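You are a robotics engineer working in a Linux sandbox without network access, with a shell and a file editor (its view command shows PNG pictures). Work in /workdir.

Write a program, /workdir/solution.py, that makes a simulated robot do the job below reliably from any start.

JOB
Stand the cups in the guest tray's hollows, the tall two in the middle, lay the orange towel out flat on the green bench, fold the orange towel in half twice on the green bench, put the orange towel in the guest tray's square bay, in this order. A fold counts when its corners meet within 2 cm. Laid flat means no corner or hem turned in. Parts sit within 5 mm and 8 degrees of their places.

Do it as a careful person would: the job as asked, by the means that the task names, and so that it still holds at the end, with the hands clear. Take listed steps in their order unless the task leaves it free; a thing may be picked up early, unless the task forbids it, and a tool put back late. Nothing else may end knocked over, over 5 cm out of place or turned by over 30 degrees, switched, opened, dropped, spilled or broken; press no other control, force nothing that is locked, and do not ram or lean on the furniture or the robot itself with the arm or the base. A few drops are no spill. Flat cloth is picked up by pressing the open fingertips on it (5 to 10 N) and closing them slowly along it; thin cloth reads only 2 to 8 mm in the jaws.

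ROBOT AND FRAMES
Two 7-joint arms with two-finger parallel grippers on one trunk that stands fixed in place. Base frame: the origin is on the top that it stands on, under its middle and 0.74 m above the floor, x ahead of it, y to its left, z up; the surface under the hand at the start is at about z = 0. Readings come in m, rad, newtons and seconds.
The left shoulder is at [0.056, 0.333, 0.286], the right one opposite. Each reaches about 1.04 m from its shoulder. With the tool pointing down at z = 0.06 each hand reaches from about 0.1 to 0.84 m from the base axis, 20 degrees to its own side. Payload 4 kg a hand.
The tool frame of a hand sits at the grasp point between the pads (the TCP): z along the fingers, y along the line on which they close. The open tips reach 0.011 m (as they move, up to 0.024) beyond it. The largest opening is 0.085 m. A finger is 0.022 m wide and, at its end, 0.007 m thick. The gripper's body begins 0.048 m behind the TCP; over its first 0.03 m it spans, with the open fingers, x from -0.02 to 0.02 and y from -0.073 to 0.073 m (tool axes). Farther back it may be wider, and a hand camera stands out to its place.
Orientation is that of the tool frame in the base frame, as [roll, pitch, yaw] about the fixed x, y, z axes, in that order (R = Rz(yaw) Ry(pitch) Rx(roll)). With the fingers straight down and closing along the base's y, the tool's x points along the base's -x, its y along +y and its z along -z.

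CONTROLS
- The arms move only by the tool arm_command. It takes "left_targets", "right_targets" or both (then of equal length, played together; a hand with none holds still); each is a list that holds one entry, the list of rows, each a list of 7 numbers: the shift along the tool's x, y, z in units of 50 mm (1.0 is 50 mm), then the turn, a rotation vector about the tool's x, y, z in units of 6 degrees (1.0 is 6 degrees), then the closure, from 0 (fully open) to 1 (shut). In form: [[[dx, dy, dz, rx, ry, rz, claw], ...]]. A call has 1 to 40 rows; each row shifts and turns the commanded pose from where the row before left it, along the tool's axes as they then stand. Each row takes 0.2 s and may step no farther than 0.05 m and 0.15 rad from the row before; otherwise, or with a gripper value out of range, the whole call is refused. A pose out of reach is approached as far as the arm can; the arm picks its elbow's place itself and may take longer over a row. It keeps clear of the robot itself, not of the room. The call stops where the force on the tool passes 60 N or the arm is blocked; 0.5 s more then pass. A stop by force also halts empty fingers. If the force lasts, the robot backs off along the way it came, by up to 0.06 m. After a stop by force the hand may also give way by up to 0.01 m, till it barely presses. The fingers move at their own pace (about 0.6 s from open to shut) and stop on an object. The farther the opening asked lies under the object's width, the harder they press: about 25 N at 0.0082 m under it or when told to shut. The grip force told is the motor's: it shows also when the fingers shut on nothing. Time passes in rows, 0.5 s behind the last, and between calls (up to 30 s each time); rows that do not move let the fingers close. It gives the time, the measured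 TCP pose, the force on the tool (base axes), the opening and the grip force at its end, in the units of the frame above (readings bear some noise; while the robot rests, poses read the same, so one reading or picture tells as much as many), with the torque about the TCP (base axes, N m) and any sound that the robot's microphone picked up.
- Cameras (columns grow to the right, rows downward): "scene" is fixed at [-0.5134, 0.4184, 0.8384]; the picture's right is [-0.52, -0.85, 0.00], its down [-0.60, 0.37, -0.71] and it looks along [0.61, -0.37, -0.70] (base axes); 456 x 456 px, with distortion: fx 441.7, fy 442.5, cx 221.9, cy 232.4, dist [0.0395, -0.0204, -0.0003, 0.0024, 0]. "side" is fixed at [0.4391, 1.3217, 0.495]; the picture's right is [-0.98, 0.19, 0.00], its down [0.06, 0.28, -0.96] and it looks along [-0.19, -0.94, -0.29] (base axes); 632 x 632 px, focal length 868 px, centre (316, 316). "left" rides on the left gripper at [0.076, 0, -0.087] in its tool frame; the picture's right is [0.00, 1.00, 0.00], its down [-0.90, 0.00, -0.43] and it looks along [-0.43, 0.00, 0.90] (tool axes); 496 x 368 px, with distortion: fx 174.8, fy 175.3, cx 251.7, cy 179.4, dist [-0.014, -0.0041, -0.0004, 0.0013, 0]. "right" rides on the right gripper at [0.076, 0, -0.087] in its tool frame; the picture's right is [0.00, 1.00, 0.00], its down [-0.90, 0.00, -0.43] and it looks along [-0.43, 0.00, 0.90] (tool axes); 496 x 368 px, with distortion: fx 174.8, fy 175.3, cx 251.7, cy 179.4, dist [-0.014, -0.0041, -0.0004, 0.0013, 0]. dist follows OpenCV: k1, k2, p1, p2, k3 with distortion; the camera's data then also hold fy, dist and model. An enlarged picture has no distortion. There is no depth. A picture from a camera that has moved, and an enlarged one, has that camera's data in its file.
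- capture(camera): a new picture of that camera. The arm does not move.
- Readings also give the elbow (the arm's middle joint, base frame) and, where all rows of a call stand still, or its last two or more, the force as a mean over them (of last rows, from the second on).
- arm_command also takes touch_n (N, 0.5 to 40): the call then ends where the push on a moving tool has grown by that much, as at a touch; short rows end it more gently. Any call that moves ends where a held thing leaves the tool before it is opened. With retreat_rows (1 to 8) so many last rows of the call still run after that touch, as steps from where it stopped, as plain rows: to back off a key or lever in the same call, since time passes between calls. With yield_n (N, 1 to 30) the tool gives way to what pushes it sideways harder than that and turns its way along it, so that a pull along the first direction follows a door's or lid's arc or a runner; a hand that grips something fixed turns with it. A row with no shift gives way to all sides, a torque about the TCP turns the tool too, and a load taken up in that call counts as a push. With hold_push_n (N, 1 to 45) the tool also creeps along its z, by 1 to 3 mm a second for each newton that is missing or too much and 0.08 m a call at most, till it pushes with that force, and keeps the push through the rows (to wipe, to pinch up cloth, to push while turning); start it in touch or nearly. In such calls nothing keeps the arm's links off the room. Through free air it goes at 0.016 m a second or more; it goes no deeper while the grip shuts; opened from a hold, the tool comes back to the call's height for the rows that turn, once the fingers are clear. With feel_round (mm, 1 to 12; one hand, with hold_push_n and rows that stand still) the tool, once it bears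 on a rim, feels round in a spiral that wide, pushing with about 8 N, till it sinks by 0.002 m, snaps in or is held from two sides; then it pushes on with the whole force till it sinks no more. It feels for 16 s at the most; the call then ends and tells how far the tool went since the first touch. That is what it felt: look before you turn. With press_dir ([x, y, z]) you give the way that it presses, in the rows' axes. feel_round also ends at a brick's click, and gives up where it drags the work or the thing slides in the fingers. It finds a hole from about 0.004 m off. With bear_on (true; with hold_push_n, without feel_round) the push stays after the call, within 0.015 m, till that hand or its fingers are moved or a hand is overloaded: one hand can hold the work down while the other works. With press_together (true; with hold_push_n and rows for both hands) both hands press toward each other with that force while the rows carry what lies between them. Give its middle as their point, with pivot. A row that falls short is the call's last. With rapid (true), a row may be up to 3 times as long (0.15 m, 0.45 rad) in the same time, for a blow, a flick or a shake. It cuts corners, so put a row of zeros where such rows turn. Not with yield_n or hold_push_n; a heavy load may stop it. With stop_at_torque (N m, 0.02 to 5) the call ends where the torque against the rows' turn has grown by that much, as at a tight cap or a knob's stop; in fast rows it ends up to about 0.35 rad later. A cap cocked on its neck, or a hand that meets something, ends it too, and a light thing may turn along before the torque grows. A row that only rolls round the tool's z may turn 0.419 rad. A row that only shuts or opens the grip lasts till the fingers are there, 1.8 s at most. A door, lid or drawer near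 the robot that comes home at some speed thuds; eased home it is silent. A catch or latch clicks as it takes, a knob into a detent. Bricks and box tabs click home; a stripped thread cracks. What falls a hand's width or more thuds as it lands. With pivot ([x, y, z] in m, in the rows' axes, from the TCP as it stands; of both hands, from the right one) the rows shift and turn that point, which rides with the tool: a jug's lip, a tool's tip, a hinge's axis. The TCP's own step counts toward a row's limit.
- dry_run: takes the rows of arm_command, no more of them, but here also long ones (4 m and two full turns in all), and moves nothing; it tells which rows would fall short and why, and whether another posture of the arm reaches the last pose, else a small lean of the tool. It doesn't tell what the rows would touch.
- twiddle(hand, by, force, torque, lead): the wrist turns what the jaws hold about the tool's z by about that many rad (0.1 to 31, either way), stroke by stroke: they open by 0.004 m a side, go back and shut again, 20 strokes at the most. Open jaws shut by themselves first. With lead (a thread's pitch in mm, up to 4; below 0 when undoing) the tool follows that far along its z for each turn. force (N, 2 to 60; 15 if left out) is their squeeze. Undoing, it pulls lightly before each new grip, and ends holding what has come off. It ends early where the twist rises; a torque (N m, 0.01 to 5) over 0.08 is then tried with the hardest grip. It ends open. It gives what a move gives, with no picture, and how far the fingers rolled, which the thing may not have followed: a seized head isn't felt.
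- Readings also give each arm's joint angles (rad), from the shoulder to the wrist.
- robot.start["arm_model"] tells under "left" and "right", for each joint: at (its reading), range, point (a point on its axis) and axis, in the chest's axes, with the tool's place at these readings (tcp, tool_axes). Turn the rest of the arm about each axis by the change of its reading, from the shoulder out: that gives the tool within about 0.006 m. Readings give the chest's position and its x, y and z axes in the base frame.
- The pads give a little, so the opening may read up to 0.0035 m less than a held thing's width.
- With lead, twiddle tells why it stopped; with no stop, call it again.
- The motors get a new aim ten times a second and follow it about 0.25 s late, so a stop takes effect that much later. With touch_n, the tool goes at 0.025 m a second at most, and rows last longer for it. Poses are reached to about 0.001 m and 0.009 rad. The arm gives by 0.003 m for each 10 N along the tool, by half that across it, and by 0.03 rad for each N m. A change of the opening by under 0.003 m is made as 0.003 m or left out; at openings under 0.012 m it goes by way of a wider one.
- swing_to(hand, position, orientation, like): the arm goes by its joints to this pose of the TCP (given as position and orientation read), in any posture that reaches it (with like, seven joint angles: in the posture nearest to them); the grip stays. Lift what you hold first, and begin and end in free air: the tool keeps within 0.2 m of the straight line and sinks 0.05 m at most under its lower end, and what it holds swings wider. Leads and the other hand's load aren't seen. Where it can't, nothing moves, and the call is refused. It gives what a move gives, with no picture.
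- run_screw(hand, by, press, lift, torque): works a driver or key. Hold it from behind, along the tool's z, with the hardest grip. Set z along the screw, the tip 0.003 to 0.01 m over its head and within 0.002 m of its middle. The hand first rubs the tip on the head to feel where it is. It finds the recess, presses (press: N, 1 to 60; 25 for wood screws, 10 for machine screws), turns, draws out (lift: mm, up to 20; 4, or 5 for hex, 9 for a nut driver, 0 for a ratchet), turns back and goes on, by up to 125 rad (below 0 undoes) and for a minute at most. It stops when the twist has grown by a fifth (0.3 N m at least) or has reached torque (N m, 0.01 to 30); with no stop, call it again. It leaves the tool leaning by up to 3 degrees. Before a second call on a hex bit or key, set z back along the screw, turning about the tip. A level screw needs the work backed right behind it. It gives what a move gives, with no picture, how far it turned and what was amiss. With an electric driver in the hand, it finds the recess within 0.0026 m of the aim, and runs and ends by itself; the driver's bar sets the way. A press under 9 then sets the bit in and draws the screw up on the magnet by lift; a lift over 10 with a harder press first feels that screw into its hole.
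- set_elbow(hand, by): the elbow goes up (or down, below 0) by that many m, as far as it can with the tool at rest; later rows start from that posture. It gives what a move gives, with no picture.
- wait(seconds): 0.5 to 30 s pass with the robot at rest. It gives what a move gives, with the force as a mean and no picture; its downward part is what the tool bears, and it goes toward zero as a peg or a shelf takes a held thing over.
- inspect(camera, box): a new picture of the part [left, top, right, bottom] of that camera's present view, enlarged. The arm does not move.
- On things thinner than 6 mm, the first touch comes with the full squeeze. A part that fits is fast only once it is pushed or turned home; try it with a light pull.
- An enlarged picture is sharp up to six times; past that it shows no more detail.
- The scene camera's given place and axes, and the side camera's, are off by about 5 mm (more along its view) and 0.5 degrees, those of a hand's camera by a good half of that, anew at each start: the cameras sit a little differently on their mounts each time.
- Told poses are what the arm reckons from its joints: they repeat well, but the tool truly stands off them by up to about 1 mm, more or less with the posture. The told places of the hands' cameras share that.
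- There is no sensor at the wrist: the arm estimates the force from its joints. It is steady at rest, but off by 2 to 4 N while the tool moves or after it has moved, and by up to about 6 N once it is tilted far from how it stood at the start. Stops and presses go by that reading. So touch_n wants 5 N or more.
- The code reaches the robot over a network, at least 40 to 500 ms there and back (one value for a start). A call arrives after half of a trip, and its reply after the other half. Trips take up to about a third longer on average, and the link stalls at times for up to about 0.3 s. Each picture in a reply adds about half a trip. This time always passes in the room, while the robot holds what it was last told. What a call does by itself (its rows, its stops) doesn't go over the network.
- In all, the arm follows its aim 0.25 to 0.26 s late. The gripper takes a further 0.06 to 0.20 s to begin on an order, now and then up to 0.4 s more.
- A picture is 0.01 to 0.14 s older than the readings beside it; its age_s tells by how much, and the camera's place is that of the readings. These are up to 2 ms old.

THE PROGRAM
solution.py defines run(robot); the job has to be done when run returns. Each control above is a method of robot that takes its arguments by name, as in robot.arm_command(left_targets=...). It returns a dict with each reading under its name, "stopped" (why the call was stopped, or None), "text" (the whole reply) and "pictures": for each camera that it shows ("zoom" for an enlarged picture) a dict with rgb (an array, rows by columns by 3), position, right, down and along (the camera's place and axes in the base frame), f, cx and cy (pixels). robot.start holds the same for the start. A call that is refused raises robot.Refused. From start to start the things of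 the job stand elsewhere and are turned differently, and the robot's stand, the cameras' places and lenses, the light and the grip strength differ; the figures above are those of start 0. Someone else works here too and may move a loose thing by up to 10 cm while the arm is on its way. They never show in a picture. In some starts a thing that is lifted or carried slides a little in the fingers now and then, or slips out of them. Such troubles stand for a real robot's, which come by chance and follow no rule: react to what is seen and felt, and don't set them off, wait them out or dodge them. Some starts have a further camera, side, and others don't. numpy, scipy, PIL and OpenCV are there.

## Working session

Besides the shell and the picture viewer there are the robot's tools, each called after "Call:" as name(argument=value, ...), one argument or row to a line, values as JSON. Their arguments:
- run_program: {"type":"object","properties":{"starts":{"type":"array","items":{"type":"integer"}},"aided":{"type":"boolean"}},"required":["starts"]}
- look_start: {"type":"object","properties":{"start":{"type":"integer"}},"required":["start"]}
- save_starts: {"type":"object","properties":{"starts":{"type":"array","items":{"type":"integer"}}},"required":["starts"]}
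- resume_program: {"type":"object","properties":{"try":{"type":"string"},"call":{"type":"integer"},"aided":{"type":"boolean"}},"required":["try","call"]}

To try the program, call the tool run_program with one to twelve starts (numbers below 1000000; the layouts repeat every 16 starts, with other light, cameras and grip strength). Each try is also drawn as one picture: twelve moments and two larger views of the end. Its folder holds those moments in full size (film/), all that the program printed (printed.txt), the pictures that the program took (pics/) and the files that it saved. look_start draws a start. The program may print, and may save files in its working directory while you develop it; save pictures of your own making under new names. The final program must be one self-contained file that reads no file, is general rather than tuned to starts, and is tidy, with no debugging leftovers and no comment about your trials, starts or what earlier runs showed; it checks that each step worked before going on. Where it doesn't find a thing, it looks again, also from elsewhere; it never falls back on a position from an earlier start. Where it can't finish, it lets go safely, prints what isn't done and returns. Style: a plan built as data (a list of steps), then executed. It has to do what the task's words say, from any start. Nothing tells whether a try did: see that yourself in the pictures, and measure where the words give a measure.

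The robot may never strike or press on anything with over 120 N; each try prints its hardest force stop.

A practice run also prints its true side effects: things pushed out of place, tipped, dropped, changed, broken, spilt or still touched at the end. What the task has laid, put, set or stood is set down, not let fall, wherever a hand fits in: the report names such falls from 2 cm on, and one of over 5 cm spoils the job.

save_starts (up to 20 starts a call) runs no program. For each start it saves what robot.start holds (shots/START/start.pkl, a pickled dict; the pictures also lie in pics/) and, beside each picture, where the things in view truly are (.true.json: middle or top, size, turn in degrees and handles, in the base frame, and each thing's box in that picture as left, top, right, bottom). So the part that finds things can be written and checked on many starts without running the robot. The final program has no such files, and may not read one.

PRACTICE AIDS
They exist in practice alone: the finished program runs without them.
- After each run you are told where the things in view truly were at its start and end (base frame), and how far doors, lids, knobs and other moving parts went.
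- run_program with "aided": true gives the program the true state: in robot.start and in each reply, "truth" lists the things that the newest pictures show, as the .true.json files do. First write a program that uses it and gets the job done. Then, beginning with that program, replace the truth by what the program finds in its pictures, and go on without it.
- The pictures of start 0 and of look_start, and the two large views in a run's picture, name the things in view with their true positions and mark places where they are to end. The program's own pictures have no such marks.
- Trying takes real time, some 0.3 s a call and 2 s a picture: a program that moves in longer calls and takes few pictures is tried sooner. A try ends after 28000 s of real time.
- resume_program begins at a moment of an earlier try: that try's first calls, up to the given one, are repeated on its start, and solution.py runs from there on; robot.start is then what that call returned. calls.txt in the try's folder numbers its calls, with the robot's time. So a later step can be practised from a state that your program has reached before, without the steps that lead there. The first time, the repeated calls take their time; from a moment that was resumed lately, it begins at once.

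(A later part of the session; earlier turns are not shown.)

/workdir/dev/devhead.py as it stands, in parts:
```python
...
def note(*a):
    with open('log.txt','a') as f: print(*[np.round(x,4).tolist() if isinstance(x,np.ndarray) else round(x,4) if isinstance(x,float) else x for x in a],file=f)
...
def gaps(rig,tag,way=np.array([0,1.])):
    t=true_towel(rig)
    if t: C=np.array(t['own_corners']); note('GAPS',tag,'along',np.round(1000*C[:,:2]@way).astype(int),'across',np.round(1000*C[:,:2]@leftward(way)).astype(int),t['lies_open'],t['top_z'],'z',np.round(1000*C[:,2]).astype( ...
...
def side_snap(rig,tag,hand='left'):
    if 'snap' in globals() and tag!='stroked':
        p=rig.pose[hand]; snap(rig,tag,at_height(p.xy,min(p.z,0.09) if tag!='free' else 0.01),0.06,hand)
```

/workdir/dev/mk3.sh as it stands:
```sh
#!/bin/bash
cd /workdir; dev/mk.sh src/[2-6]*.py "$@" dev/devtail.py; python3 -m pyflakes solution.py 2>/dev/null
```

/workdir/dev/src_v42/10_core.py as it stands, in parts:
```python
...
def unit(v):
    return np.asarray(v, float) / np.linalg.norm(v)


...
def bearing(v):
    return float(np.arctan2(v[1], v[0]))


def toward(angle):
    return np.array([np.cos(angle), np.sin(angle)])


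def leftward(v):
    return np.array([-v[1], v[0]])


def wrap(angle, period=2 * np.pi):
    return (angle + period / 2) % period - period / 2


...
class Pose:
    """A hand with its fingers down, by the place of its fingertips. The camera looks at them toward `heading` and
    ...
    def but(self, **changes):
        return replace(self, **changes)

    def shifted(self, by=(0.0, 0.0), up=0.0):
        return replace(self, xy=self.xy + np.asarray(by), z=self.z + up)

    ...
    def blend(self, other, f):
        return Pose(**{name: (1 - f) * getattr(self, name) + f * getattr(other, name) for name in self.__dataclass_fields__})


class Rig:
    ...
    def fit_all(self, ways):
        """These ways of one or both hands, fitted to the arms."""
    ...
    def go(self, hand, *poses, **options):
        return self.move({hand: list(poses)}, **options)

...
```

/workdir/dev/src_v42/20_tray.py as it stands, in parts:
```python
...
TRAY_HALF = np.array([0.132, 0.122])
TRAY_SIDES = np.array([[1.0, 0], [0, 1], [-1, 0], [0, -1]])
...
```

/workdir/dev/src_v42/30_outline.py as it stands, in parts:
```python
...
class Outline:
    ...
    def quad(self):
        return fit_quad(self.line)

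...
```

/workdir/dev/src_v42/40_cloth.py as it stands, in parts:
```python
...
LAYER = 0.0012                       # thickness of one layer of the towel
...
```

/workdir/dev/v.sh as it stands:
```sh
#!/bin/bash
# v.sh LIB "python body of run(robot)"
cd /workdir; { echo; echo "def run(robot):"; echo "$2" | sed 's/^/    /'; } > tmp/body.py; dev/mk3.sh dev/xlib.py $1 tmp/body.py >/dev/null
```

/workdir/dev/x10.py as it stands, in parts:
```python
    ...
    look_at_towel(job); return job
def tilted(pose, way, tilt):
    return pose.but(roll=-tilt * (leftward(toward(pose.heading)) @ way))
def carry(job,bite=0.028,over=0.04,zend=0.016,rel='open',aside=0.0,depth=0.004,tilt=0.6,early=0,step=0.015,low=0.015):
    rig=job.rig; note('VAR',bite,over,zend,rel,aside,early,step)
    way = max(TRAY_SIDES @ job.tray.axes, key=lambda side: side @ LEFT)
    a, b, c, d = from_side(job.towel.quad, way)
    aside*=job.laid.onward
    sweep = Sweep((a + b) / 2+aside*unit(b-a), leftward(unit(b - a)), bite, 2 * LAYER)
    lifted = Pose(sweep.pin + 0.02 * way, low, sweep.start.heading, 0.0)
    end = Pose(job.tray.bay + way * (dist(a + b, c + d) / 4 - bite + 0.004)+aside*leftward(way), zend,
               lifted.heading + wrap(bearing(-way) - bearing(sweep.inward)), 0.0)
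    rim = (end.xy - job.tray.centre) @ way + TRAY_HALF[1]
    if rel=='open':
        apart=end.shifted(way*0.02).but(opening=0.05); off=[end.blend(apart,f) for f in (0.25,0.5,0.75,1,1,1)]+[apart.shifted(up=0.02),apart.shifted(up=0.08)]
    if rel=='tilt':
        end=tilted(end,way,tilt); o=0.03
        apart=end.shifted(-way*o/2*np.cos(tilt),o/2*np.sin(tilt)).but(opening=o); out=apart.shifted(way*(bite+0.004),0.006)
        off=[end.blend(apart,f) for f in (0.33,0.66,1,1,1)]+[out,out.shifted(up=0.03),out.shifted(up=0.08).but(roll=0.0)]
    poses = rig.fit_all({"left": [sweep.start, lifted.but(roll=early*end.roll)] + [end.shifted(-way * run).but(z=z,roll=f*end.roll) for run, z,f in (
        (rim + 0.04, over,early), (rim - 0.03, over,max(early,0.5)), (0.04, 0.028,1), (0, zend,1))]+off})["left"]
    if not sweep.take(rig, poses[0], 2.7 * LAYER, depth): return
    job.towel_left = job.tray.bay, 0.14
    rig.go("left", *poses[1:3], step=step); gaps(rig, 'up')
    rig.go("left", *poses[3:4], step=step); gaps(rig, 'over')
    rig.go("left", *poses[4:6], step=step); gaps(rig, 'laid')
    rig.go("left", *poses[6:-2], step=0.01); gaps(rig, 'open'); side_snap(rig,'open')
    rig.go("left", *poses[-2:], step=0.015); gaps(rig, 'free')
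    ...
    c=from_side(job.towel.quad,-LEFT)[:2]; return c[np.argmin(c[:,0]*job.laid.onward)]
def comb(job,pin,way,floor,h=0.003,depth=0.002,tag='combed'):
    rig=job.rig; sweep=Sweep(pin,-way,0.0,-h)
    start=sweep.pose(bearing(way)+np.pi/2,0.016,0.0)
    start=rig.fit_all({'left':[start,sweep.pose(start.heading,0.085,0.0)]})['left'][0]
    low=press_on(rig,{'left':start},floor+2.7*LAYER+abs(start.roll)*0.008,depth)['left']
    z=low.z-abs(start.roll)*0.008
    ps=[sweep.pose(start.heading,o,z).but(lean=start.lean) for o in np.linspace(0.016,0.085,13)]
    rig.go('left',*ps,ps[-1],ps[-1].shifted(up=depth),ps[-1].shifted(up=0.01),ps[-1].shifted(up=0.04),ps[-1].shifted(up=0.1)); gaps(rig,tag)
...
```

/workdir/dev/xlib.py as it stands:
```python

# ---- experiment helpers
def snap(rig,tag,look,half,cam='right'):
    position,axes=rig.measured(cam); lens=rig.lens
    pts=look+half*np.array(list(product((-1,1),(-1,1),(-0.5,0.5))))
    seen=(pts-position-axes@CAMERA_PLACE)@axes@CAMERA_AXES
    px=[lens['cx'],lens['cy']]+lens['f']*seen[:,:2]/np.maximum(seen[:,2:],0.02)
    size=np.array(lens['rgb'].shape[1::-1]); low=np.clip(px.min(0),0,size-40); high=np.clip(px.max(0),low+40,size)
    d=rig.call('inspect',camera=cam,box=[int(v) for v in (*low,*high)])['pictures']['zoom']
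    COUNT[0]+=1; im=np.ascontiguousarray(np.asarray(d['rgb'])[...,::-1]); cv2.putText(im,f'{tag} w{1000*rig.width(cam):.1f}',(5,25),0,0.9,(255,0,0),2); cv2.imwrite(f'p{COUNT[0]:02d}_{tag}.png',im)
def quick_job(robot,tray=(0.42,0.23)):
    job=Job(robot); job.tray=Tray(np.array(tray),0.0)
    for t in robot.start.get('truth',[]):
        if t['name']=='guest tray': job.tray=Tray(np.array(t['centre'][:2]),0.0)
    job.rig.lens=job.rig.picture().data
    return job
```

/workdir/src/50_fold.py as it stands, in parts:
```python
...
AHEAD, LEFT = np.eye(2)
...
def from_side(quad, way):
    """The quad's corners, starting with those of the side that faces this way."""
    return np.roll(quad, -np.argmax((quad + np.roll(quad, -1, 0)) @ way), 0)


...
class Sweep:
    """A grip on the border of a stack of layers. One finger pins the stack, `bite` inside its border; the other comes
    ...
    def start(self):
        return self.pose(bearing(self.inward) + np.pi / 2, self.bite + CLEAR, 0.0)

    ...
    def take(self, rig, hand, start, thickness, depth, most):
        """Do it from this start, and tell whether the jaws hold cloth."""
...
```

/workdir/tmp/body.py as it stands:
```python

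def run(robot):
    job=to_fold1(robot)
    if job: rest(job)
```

View /workdir/tmp/m.png

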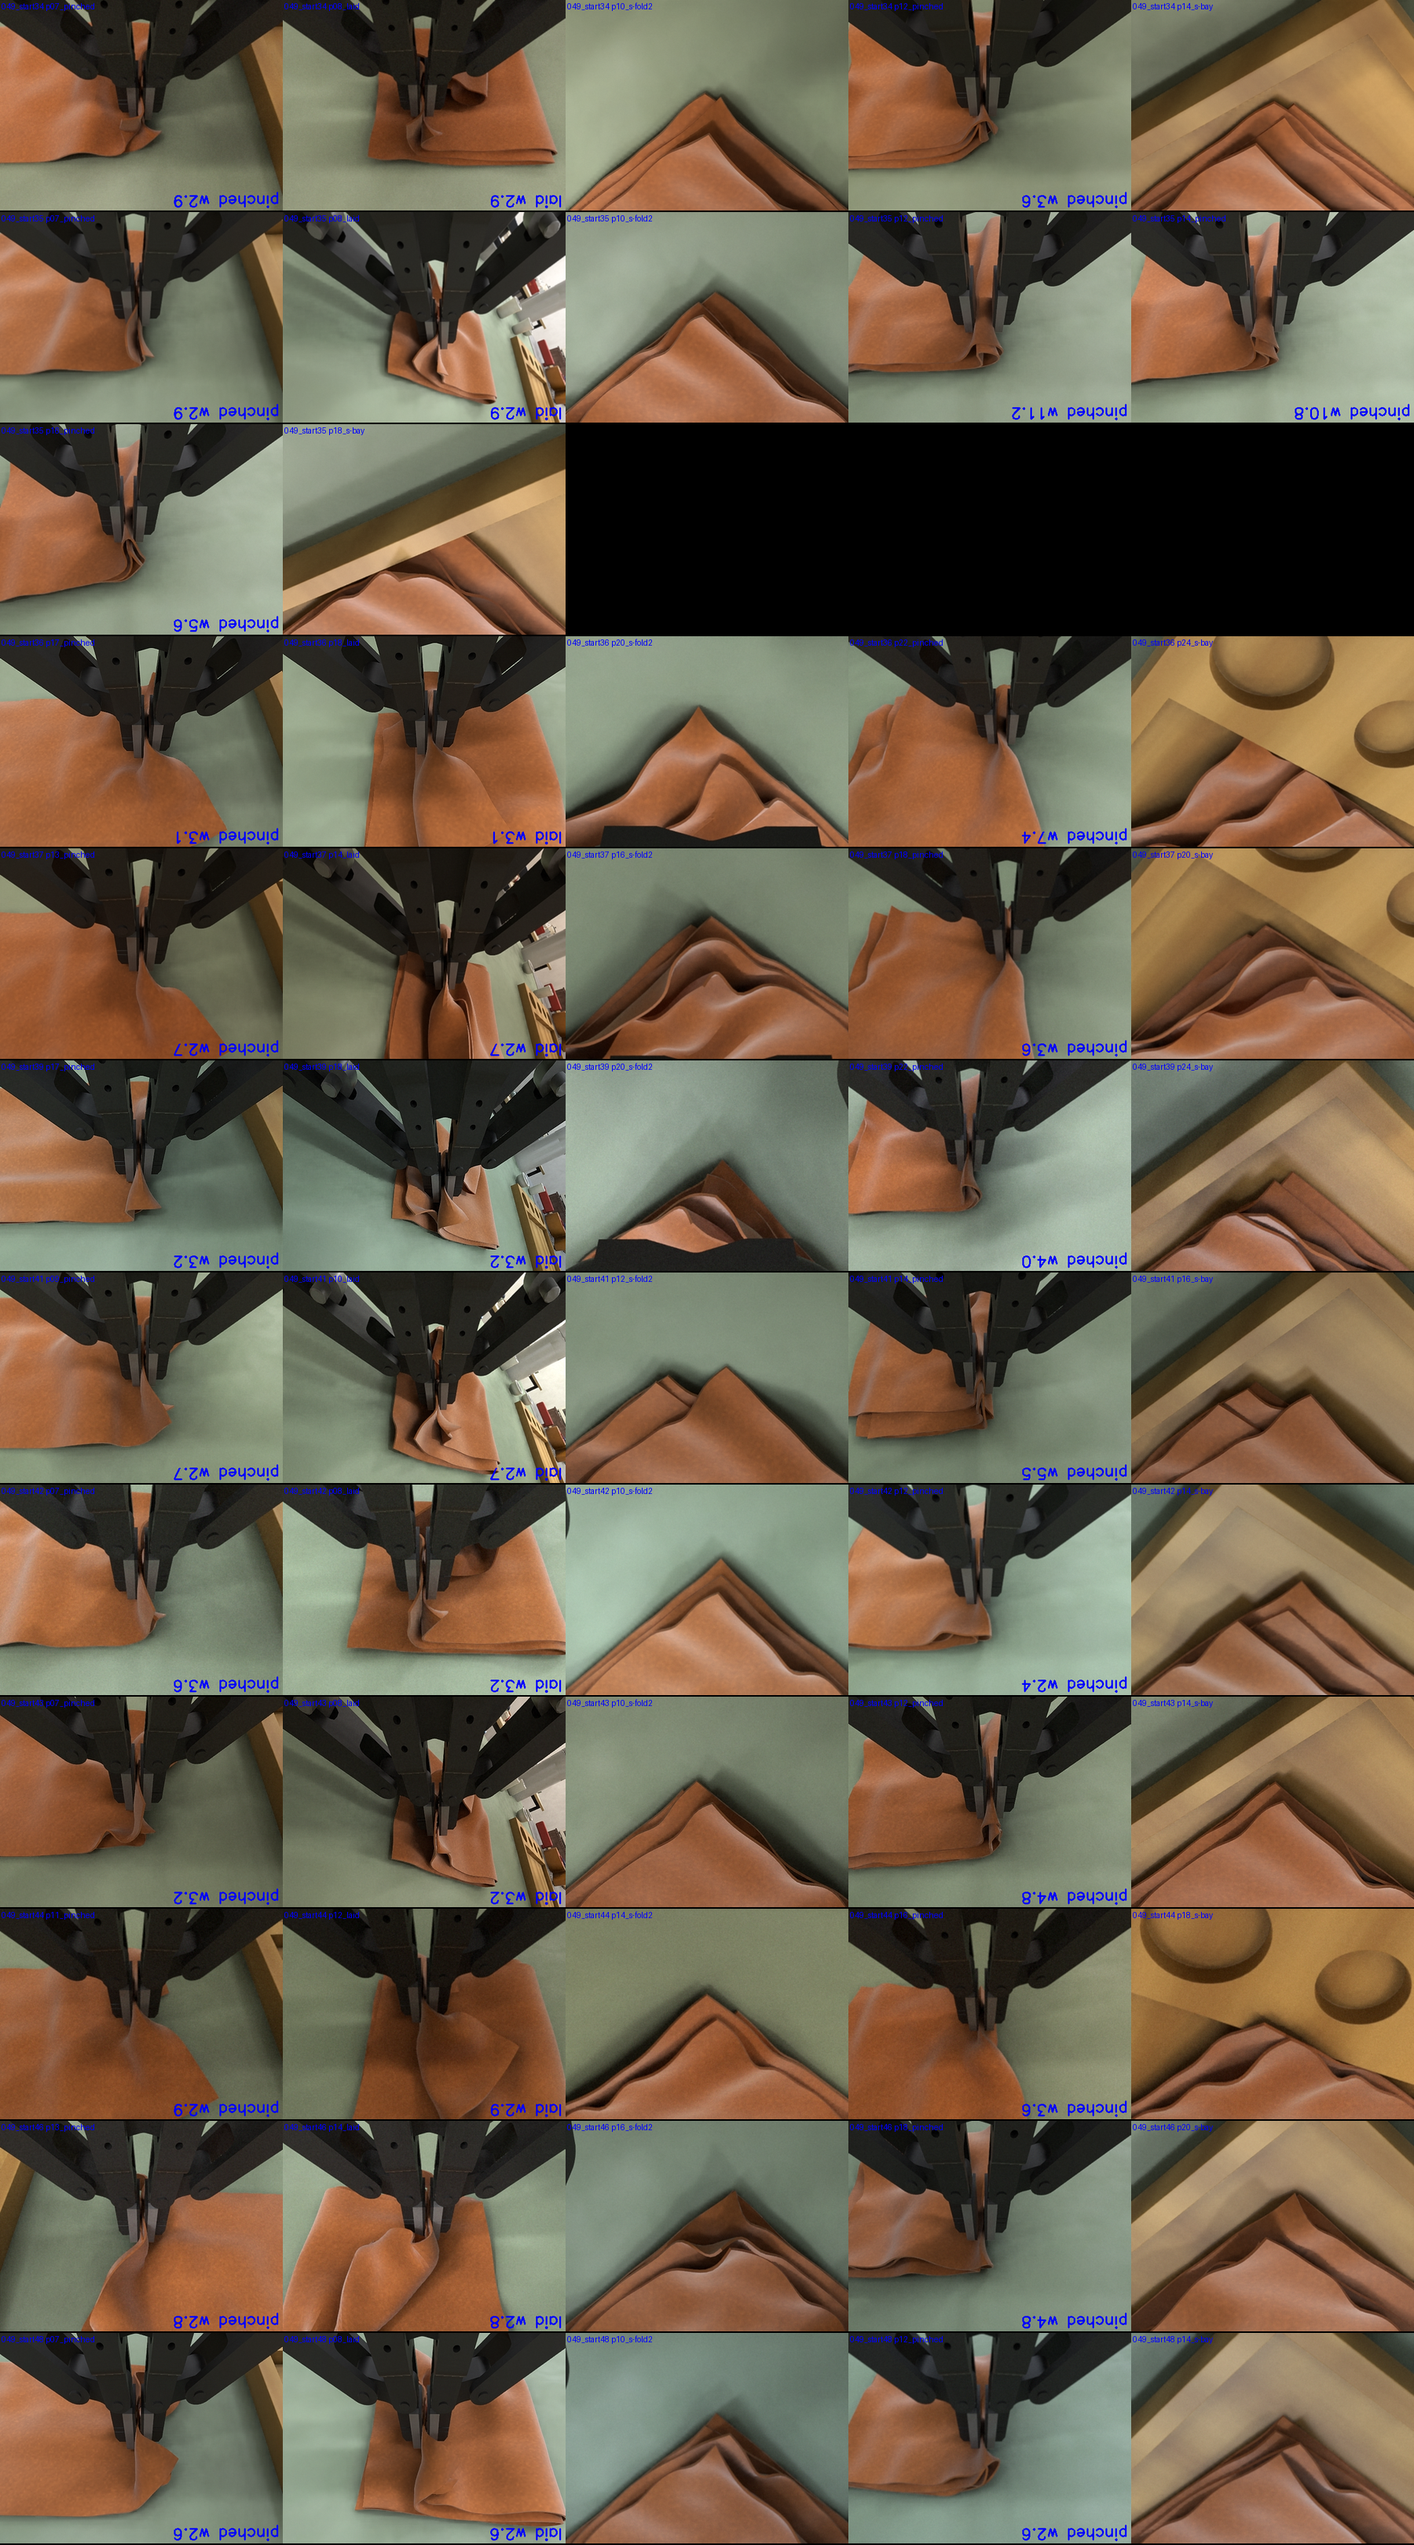

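```bash
cd /workdir && for k in 33 34 35 36 37 39 41 42 43 44 46 48; do echo -n "$k: "; grep -E "^AREA" runs/049_start$k/log.txt | awk '{printf "%s ",$2}'; grep -E "^AREA" runs/049_start$k/log.txt | tail -1 | cut -c12-; done; grep -v "^  t" runs/049_start33/log.txt | tail -8 | cut -c1-250; for k in 36 44 37 48; do grep -B4 "GAPS combed" runs/049_start$k/log.txt | grep "^  t" | head -3 | cut -c1-110; done
```

```text
33: 0.0163 0.0542 0.0727 0.0724 0.0722 0.0261 0.0581 0.0235  [0.3146, 0.116, 0.2362, 0.0481] [0.0111, 0.0275, 0.04, 0.0263] 0.34
34: 0.0168 0.0584 0.0769  [0.2737, 0.2707, 0.2737, 0.272] [0.006, -0.0002, 0.0105, -0.0069] 0.97
35: 0.0183 0.0571 0.076 [0.2674, 0.2699, 0.2732, 0.2727] [0.0017, 0.0118, 0.0012, 0.0015] 1.0
36: 0.0176 0.0559 0.0323 0.0361 0.037 0.0627 0.0719 0.0723  [0.2516, 0.2651, 0.2614, 0.2462] [0.0648, 0.0075, 0.0039, 0.0069] 0.95
37: 0.017 0.0192 0.0532 0.0727 0.0725 0.073 [0.2649, 0.2638, 0.2616, 0.2658] [0.0049, 0.0097, 0.0077, 0.0059] 0.98
39: 0.0185 0.0247 0.0331 0.0529 0.0692 0.0692 0.0709 0.0734  [0.2693, 0.267, 0.2671, 0.2598] [0.0067, 0.0006, -0.0112, 0.0128] 0.97
41: 0.0157 0.0556 0.0724 0.0728  [0.2633, 0.2642, 0.2647, 0.2658] [0.0021, 0.0056, 0.0014, 0.0047] 0.98
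42: 0.0173 0.0568 0.075 [0.2701, 0.271, 0.2688, 0.2674] [0.0003, 0.0018, 0.0052, 0.01] 0.98
43: 0.0177 0.0561 0.0732  [0.2652, 0.269, 0.265, 0.2638] [0.0041, 0.0019, 0.0036, 0.0062] 0.97
44: 0.0166 0.0543 0.0726 0.0734 0.0735  [0.2646, 0.2644, 0.2679, 0.2652] [0.0061, 0.0012, 0.0072, 0.0053] 0.98
46: 0.017 0.0621 0.0628 0.0734 0.0729 0.0734  [0.2597, 0.2602, 0.2645, 0.2593] [0.0084, 0.0064, 0.0131, 0.0038] 0.95
48: 0.0177 0.0607 0.0743  [0.2619, 0.2636, 0.2642, 0.2683] [0.0019, 0.012, 0.0079, 0.0057] 0.97
EDGE False 0.1061 {'left': Pose(xy=array([ 0.38613819, -0.0323079 ]), z=0.0, heading=np.float64(0.04661985798611007), opening=0.035, lean=np.float64(0.0), roll=0.0), 'right': Pose(xy=array([ 0.45872522, -0.24639941]), z=0.0, heading=np.float64(0.0466
HELD [0.0006, 0.0019]
TOWEL pinched [[0.445, -0.258, 0.011], [0.543, -0.159, 0.01], [0.573, 0.075, 0.001], [0.382, -0.049, 0.001]] 0.77 0.033
TOWEL hang [[0.579, -0.197, 0.292], [0.588, -0.169, 0.073], [0.626, 0.077, 0.105], [0.592, 0.026, 0.265]] 0.16 0.316
SPAN 0.2607
TOWEL released [[0.283, -0.159, 0.001], [0.527, -0.163, 0.045], [0.58, -0.203, 0.001], [0.457, -0.155, 0.002]] 0.34 0.045
TOWEL s [[0.283, -0.159, 0.001], [0.527, -0.163, 0.045], [0.58, -0.203, 0.001], [0.457, -0.155, 0.002]] 0.34 0.045
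AREA 0.0235 [0.3146, 0.116, 0.2362, 0.0481] [0.0111, 0.0275, 0.04, 0.0263] 0.34
  t 326.1 arm | l [0.4214,-0.2182,0.1342] F[-0.9,-0.7,-0.8] w0.0156 g0.1 ez0.53 q[1.1,0.9,0.3,0.9,-0.4,1.2,-0.
  t 327.7 arm | l [0.4216,-0.2193,0.0286] F[-0.9,2.4,6.3] w0.0156 g0.4 ez0.49 q[1.0,1.1,0.3,1.0,-0.4,1.0,-0.2]
  t 331.8 arm | l [0.4035,-0.2505,0.1146] F[-2.2,1.2,-1.2] w0.085 g0.1 ez0.49 q[1.1,1.1,0.4,0.8,-0.4,1.3,-0.4]
  t 257.1 arm | l [0.4252,-0.1722,0.133] F[0.6,-0.4,-0.2] w0.016 g0.1 ez0.55 q[0.8,0.9,-0.1,1.1,-0.0,1.2,-0.1]
  t 258.9 arm | l [0.4265,-0.1729,0.029] F[-0.5,1.0,6.7] w0.016 g0.0 ez0.51 q[0.8,1.0,-0.1,1.2,-0.0,1.0,-0.1] 
  t 263.3 arm | l [0.3996,-0.199,0.1157] F[-0.5,-0.8,-0.7] w0.0848 g0.0 ez0.54 q[0.9,0.9,-0.1,1.0,0.0,1.2,-0.2
  t 267.8 arm | l [0.4261,-0.2056,0.1328] F[0.3,0.7,1.1] w0.016 g0.0 ez0.54 q[0.9,0.9,0.1,1.0,-0.2,1.2,-0.2] |
  t 269.4 arm | l [0.4268,-0.206,0.0291] F[-0.2,2.5,7.0] w0.0164 g0.1 ez0.50 q[0.9,1.0,0.1,1.1,-0.2,1.0,-0.2] 
  t 273.5 arm | l [0.4049,-0.2367,0.1152] F[-0.8,0.4,0.1] w0.0853 g0.1 ez0.51 q[1.1,1.0,0.1,0.8,-0.1,1.3,-0.4]
  t 175.4 arm | l [0.4295,-0.1561,0.1338] F[-1.2,1.6,-0.1] w0.0158 g0.1 ez0.59 q[1.0,0.8,0.2,1.3,-0.1,1.0,-1.6
  t 177.0 arm | l [0.4299,-0.1569,0.0288] F[-0.9,0.2,6.1] w0.0165 g0.3 ez0.54 q[1.0,0.9,0.2,1.4,-0.2,0.7,-1.6]
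  t 181.0 arm | l [0.4549,-0.1831,0.1148] F[0.4,0.4,-2.0] w0.0851 g0.0 ez0.53 q[1.0,0.9,0.2,1.0,-0.2,1.2,-1.6]
```

```bash
cd /workdir && sed -i 's/sweep.take(rig, poses\[0\], 2.7 \* LAYER, depth)/sweep.take(rig, "left", poses[0], 2.7 * LAYER, depth, 0.02)/; s/^def comb(/def comb0(/; s/^def tilted(/def tilted0(/' dev/x10.py && cat >> dev/x10.py <<'EOF'
def carry2(job,bite=0.03,aside=0.0,over=0.04,depth=0.004,low=0.012):
    rig=job.rig; note('VAR',bite,aside)
    way = max(TRAY_SIDES @ job.tray.axes, key=lambda side: side @ LEFT)
    a, b, c, d = from_side(job.towel.quad, job.laid.onward*AHEAD)
    along=unit(b-a); along=along*np.sign(-along@LEFT)
    sweep = Sweep((a + b) / 2+aside*along, leftward(unit(b - a)), bite, 2 * LAYER)
    c0=job.towel.quad.mean(0); arm=sweep.pin-c0; turn=wrap(bearing(-way)-bearing(sweep.inward))
    rim=(job.tray.bay-job.tray.centre)@way+TRAY_HALF[1]
    c1=job.tray.bay-way*(rim+0.085)
    def at(centre,f,z): 
        return Pose(centre+np.linalg.norm(arm)*toward(bearing(arm)+f*turn),z,sweep.start.heading+f*turn,0.0)
    turning=[at(c0+(c1-c0)*f*f-0.03*np.sin(np.pi*f)*sweep.inward,f,low+(over-low)*f**3) for f in np.linspace(0,1,9)]
    bay=job.tray.bay+0.006*way
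    entering=[at(bay-way*run,1,z) for run,z in ((rim+0.01,over),(0.04,0.028),(0,0.016))]
    end=entering[-1]; apart=end.shifted(way*0.016).but(opening=0.04); off=[end.blend(apart,f) for f in (0.5,1,1,1)]+[apart.shifted(up=0.02),apart.shifted(up=0.08)]
    poses = rig.fit_all({"left": [sweep.start]+turning+entering+off})["left"]
    if not sweep.take(rig, "left", poses[0], 2.7 * LAYER, depth,0.02): return
    job.towel_left = job.tray.bay, 0.14
    rig.go("left", *poses[1:10], step=0.015); gaps(rig, 'turned'); side_snap(rig,'turned')
    rig.go("left", *poses[10:13], step=0.015); gaps(rig, 'laid'); side_snap(rig,'laid')
    rig.go("left", *poses[13:], step=0.015); gaps(rig, 'free')
EOF
dev/v.sh dev/x10.py "job=packet_job(robot); carry2(job); finish(job)"
```

```text
(no output)
```

Call:
resume_program(
  try="041_start10",
  call=53,
  aided=true,
)

```text
start 10: the program ran to its end; ended at 188 s after 16 calls; force stops 0; side effects: none; picture: runs/050_start10/film.png
truly, at the start (base frame, m): low tasting cup middle [0.24, 0.305, 0.014], turned 94.0 degrees; tall aroma cup middle [0.233, 0.245, 0.025], turned -179.0 degrees; tall aroma cup middle [0.215, 0.121, 0.025], turned -152.0 degrees; low tasting cup middle [0.048, 0.151, 0.014], turned 37.0 degrees; orange towel middle [0.375, -0.149, 0.015], its own corners [[0.401, -0.065, 0.002], [0.353, -0.127, 0.001], [0.272, -0.215, 0.001], [0.48, -0.139, 0.002]], 24% lying open; green bench top [0.345, -0.195, 0.0], turned -90.0 degrees; guest tray's square bay top [0.452, 0.23, 0.006], turned -90.0 degrees; guest tray middle [0.42, 0.23, 0.009], turned -90.0 degrees
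truly, at the end (base frame, m): low tasting cup middle [0.24, 0.305, 0.014], turned 94.0 degrees; tall aroma cup middle [0.233, 0.245, 0.025], turned -179.0 degrees; tall aroma cup middle [0.215, 0.121, 0.025], turned -152.0 degrees; low tasting cup middle [0.048, 0.151, 0.014], turned 37.0 degrees; orange towel middle [0.445, 0.191, 0.013], its own corners [[0.388, 0.167, 0.017], [0.449, 0.069, 0.001], [0.444, 0.071, 0.004], [0.384, 0.171, 0.018]], 33% lying open; green bench top [0.345, -0.195, 0.0], turned -90.0 degrees; guest tray's square bay top [0.452, 0.23, 0.006], turned -90.0 degrees; folded teal t-shirt middle [0.33, -0.61, 0.031], turned -89.0 degrees; folded teal t-shirt middle [0.34, -0.606, 0.01], turned -91.0 degrees; guest tray middle [0.42, 0.23, 0.009], turned -90.0 degrees; teal t-shirt middle [0.629, -0.624, 0.032], its own corners (two of the hem, then the upper outer ends) [[0.611, -0.685, 0.007], [0.605, -0.625, 0.006], [0.609, -0.542, 0.006], [0.662, -0.693, 0.006]], the middle of its top edge [0.649, -0.57, 0.011], 22% lying open; bamboo basket middle [0.62, -0.63, 0.03], turned -90.0 degrees
```

```bash
cd /workdir; python3 dev/trk.py 050; cp runs/050_start10/v*_bay.png runs/050_start10/p90_s-top.png; python3 dev/rs.py 4 480 050 >/dev/null
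```

```text
050_start10
  2        [483, -219, 1] [5, -2, 3] [-2, 6, 7] [-2, 9, 9] top 0.018 gap 14/13
    SIZE [140, 140, 136, 139] [7, 1, 4, 3]
    VAR 0.03 0.0
    HELD [0.0035]
  pinched  [476, -229, 1] [5, -3, 1] [0, 5, 5] [1, 9, 6] top 0.042 gap 14/13
  turned   [373, -104, 1] [-3, 1, 5] [-10, 83, 2] [-3, 83, 4] top 0.07 gap 84/84
  laid     [449, 69, 1] [-4, 3, 3] [-64, 103, 16] [-60, 99, 14] top 0.048 gap 122/121
  free     [449, 69, 1] [-5, 2, 3] [-65, 102, 17] [-61, 98, 16] top 0.031 gap 122/121
  bay      [449, 69, 1] [-5, 2, 3] [-65, 102, 17] [-61, 98, 16] top 0.031 gap 122/121
    SIZE [182, 98, 234, 222] [1, 8, 106, 9]
    BAY [4, -44] [-7, -39] -24
```

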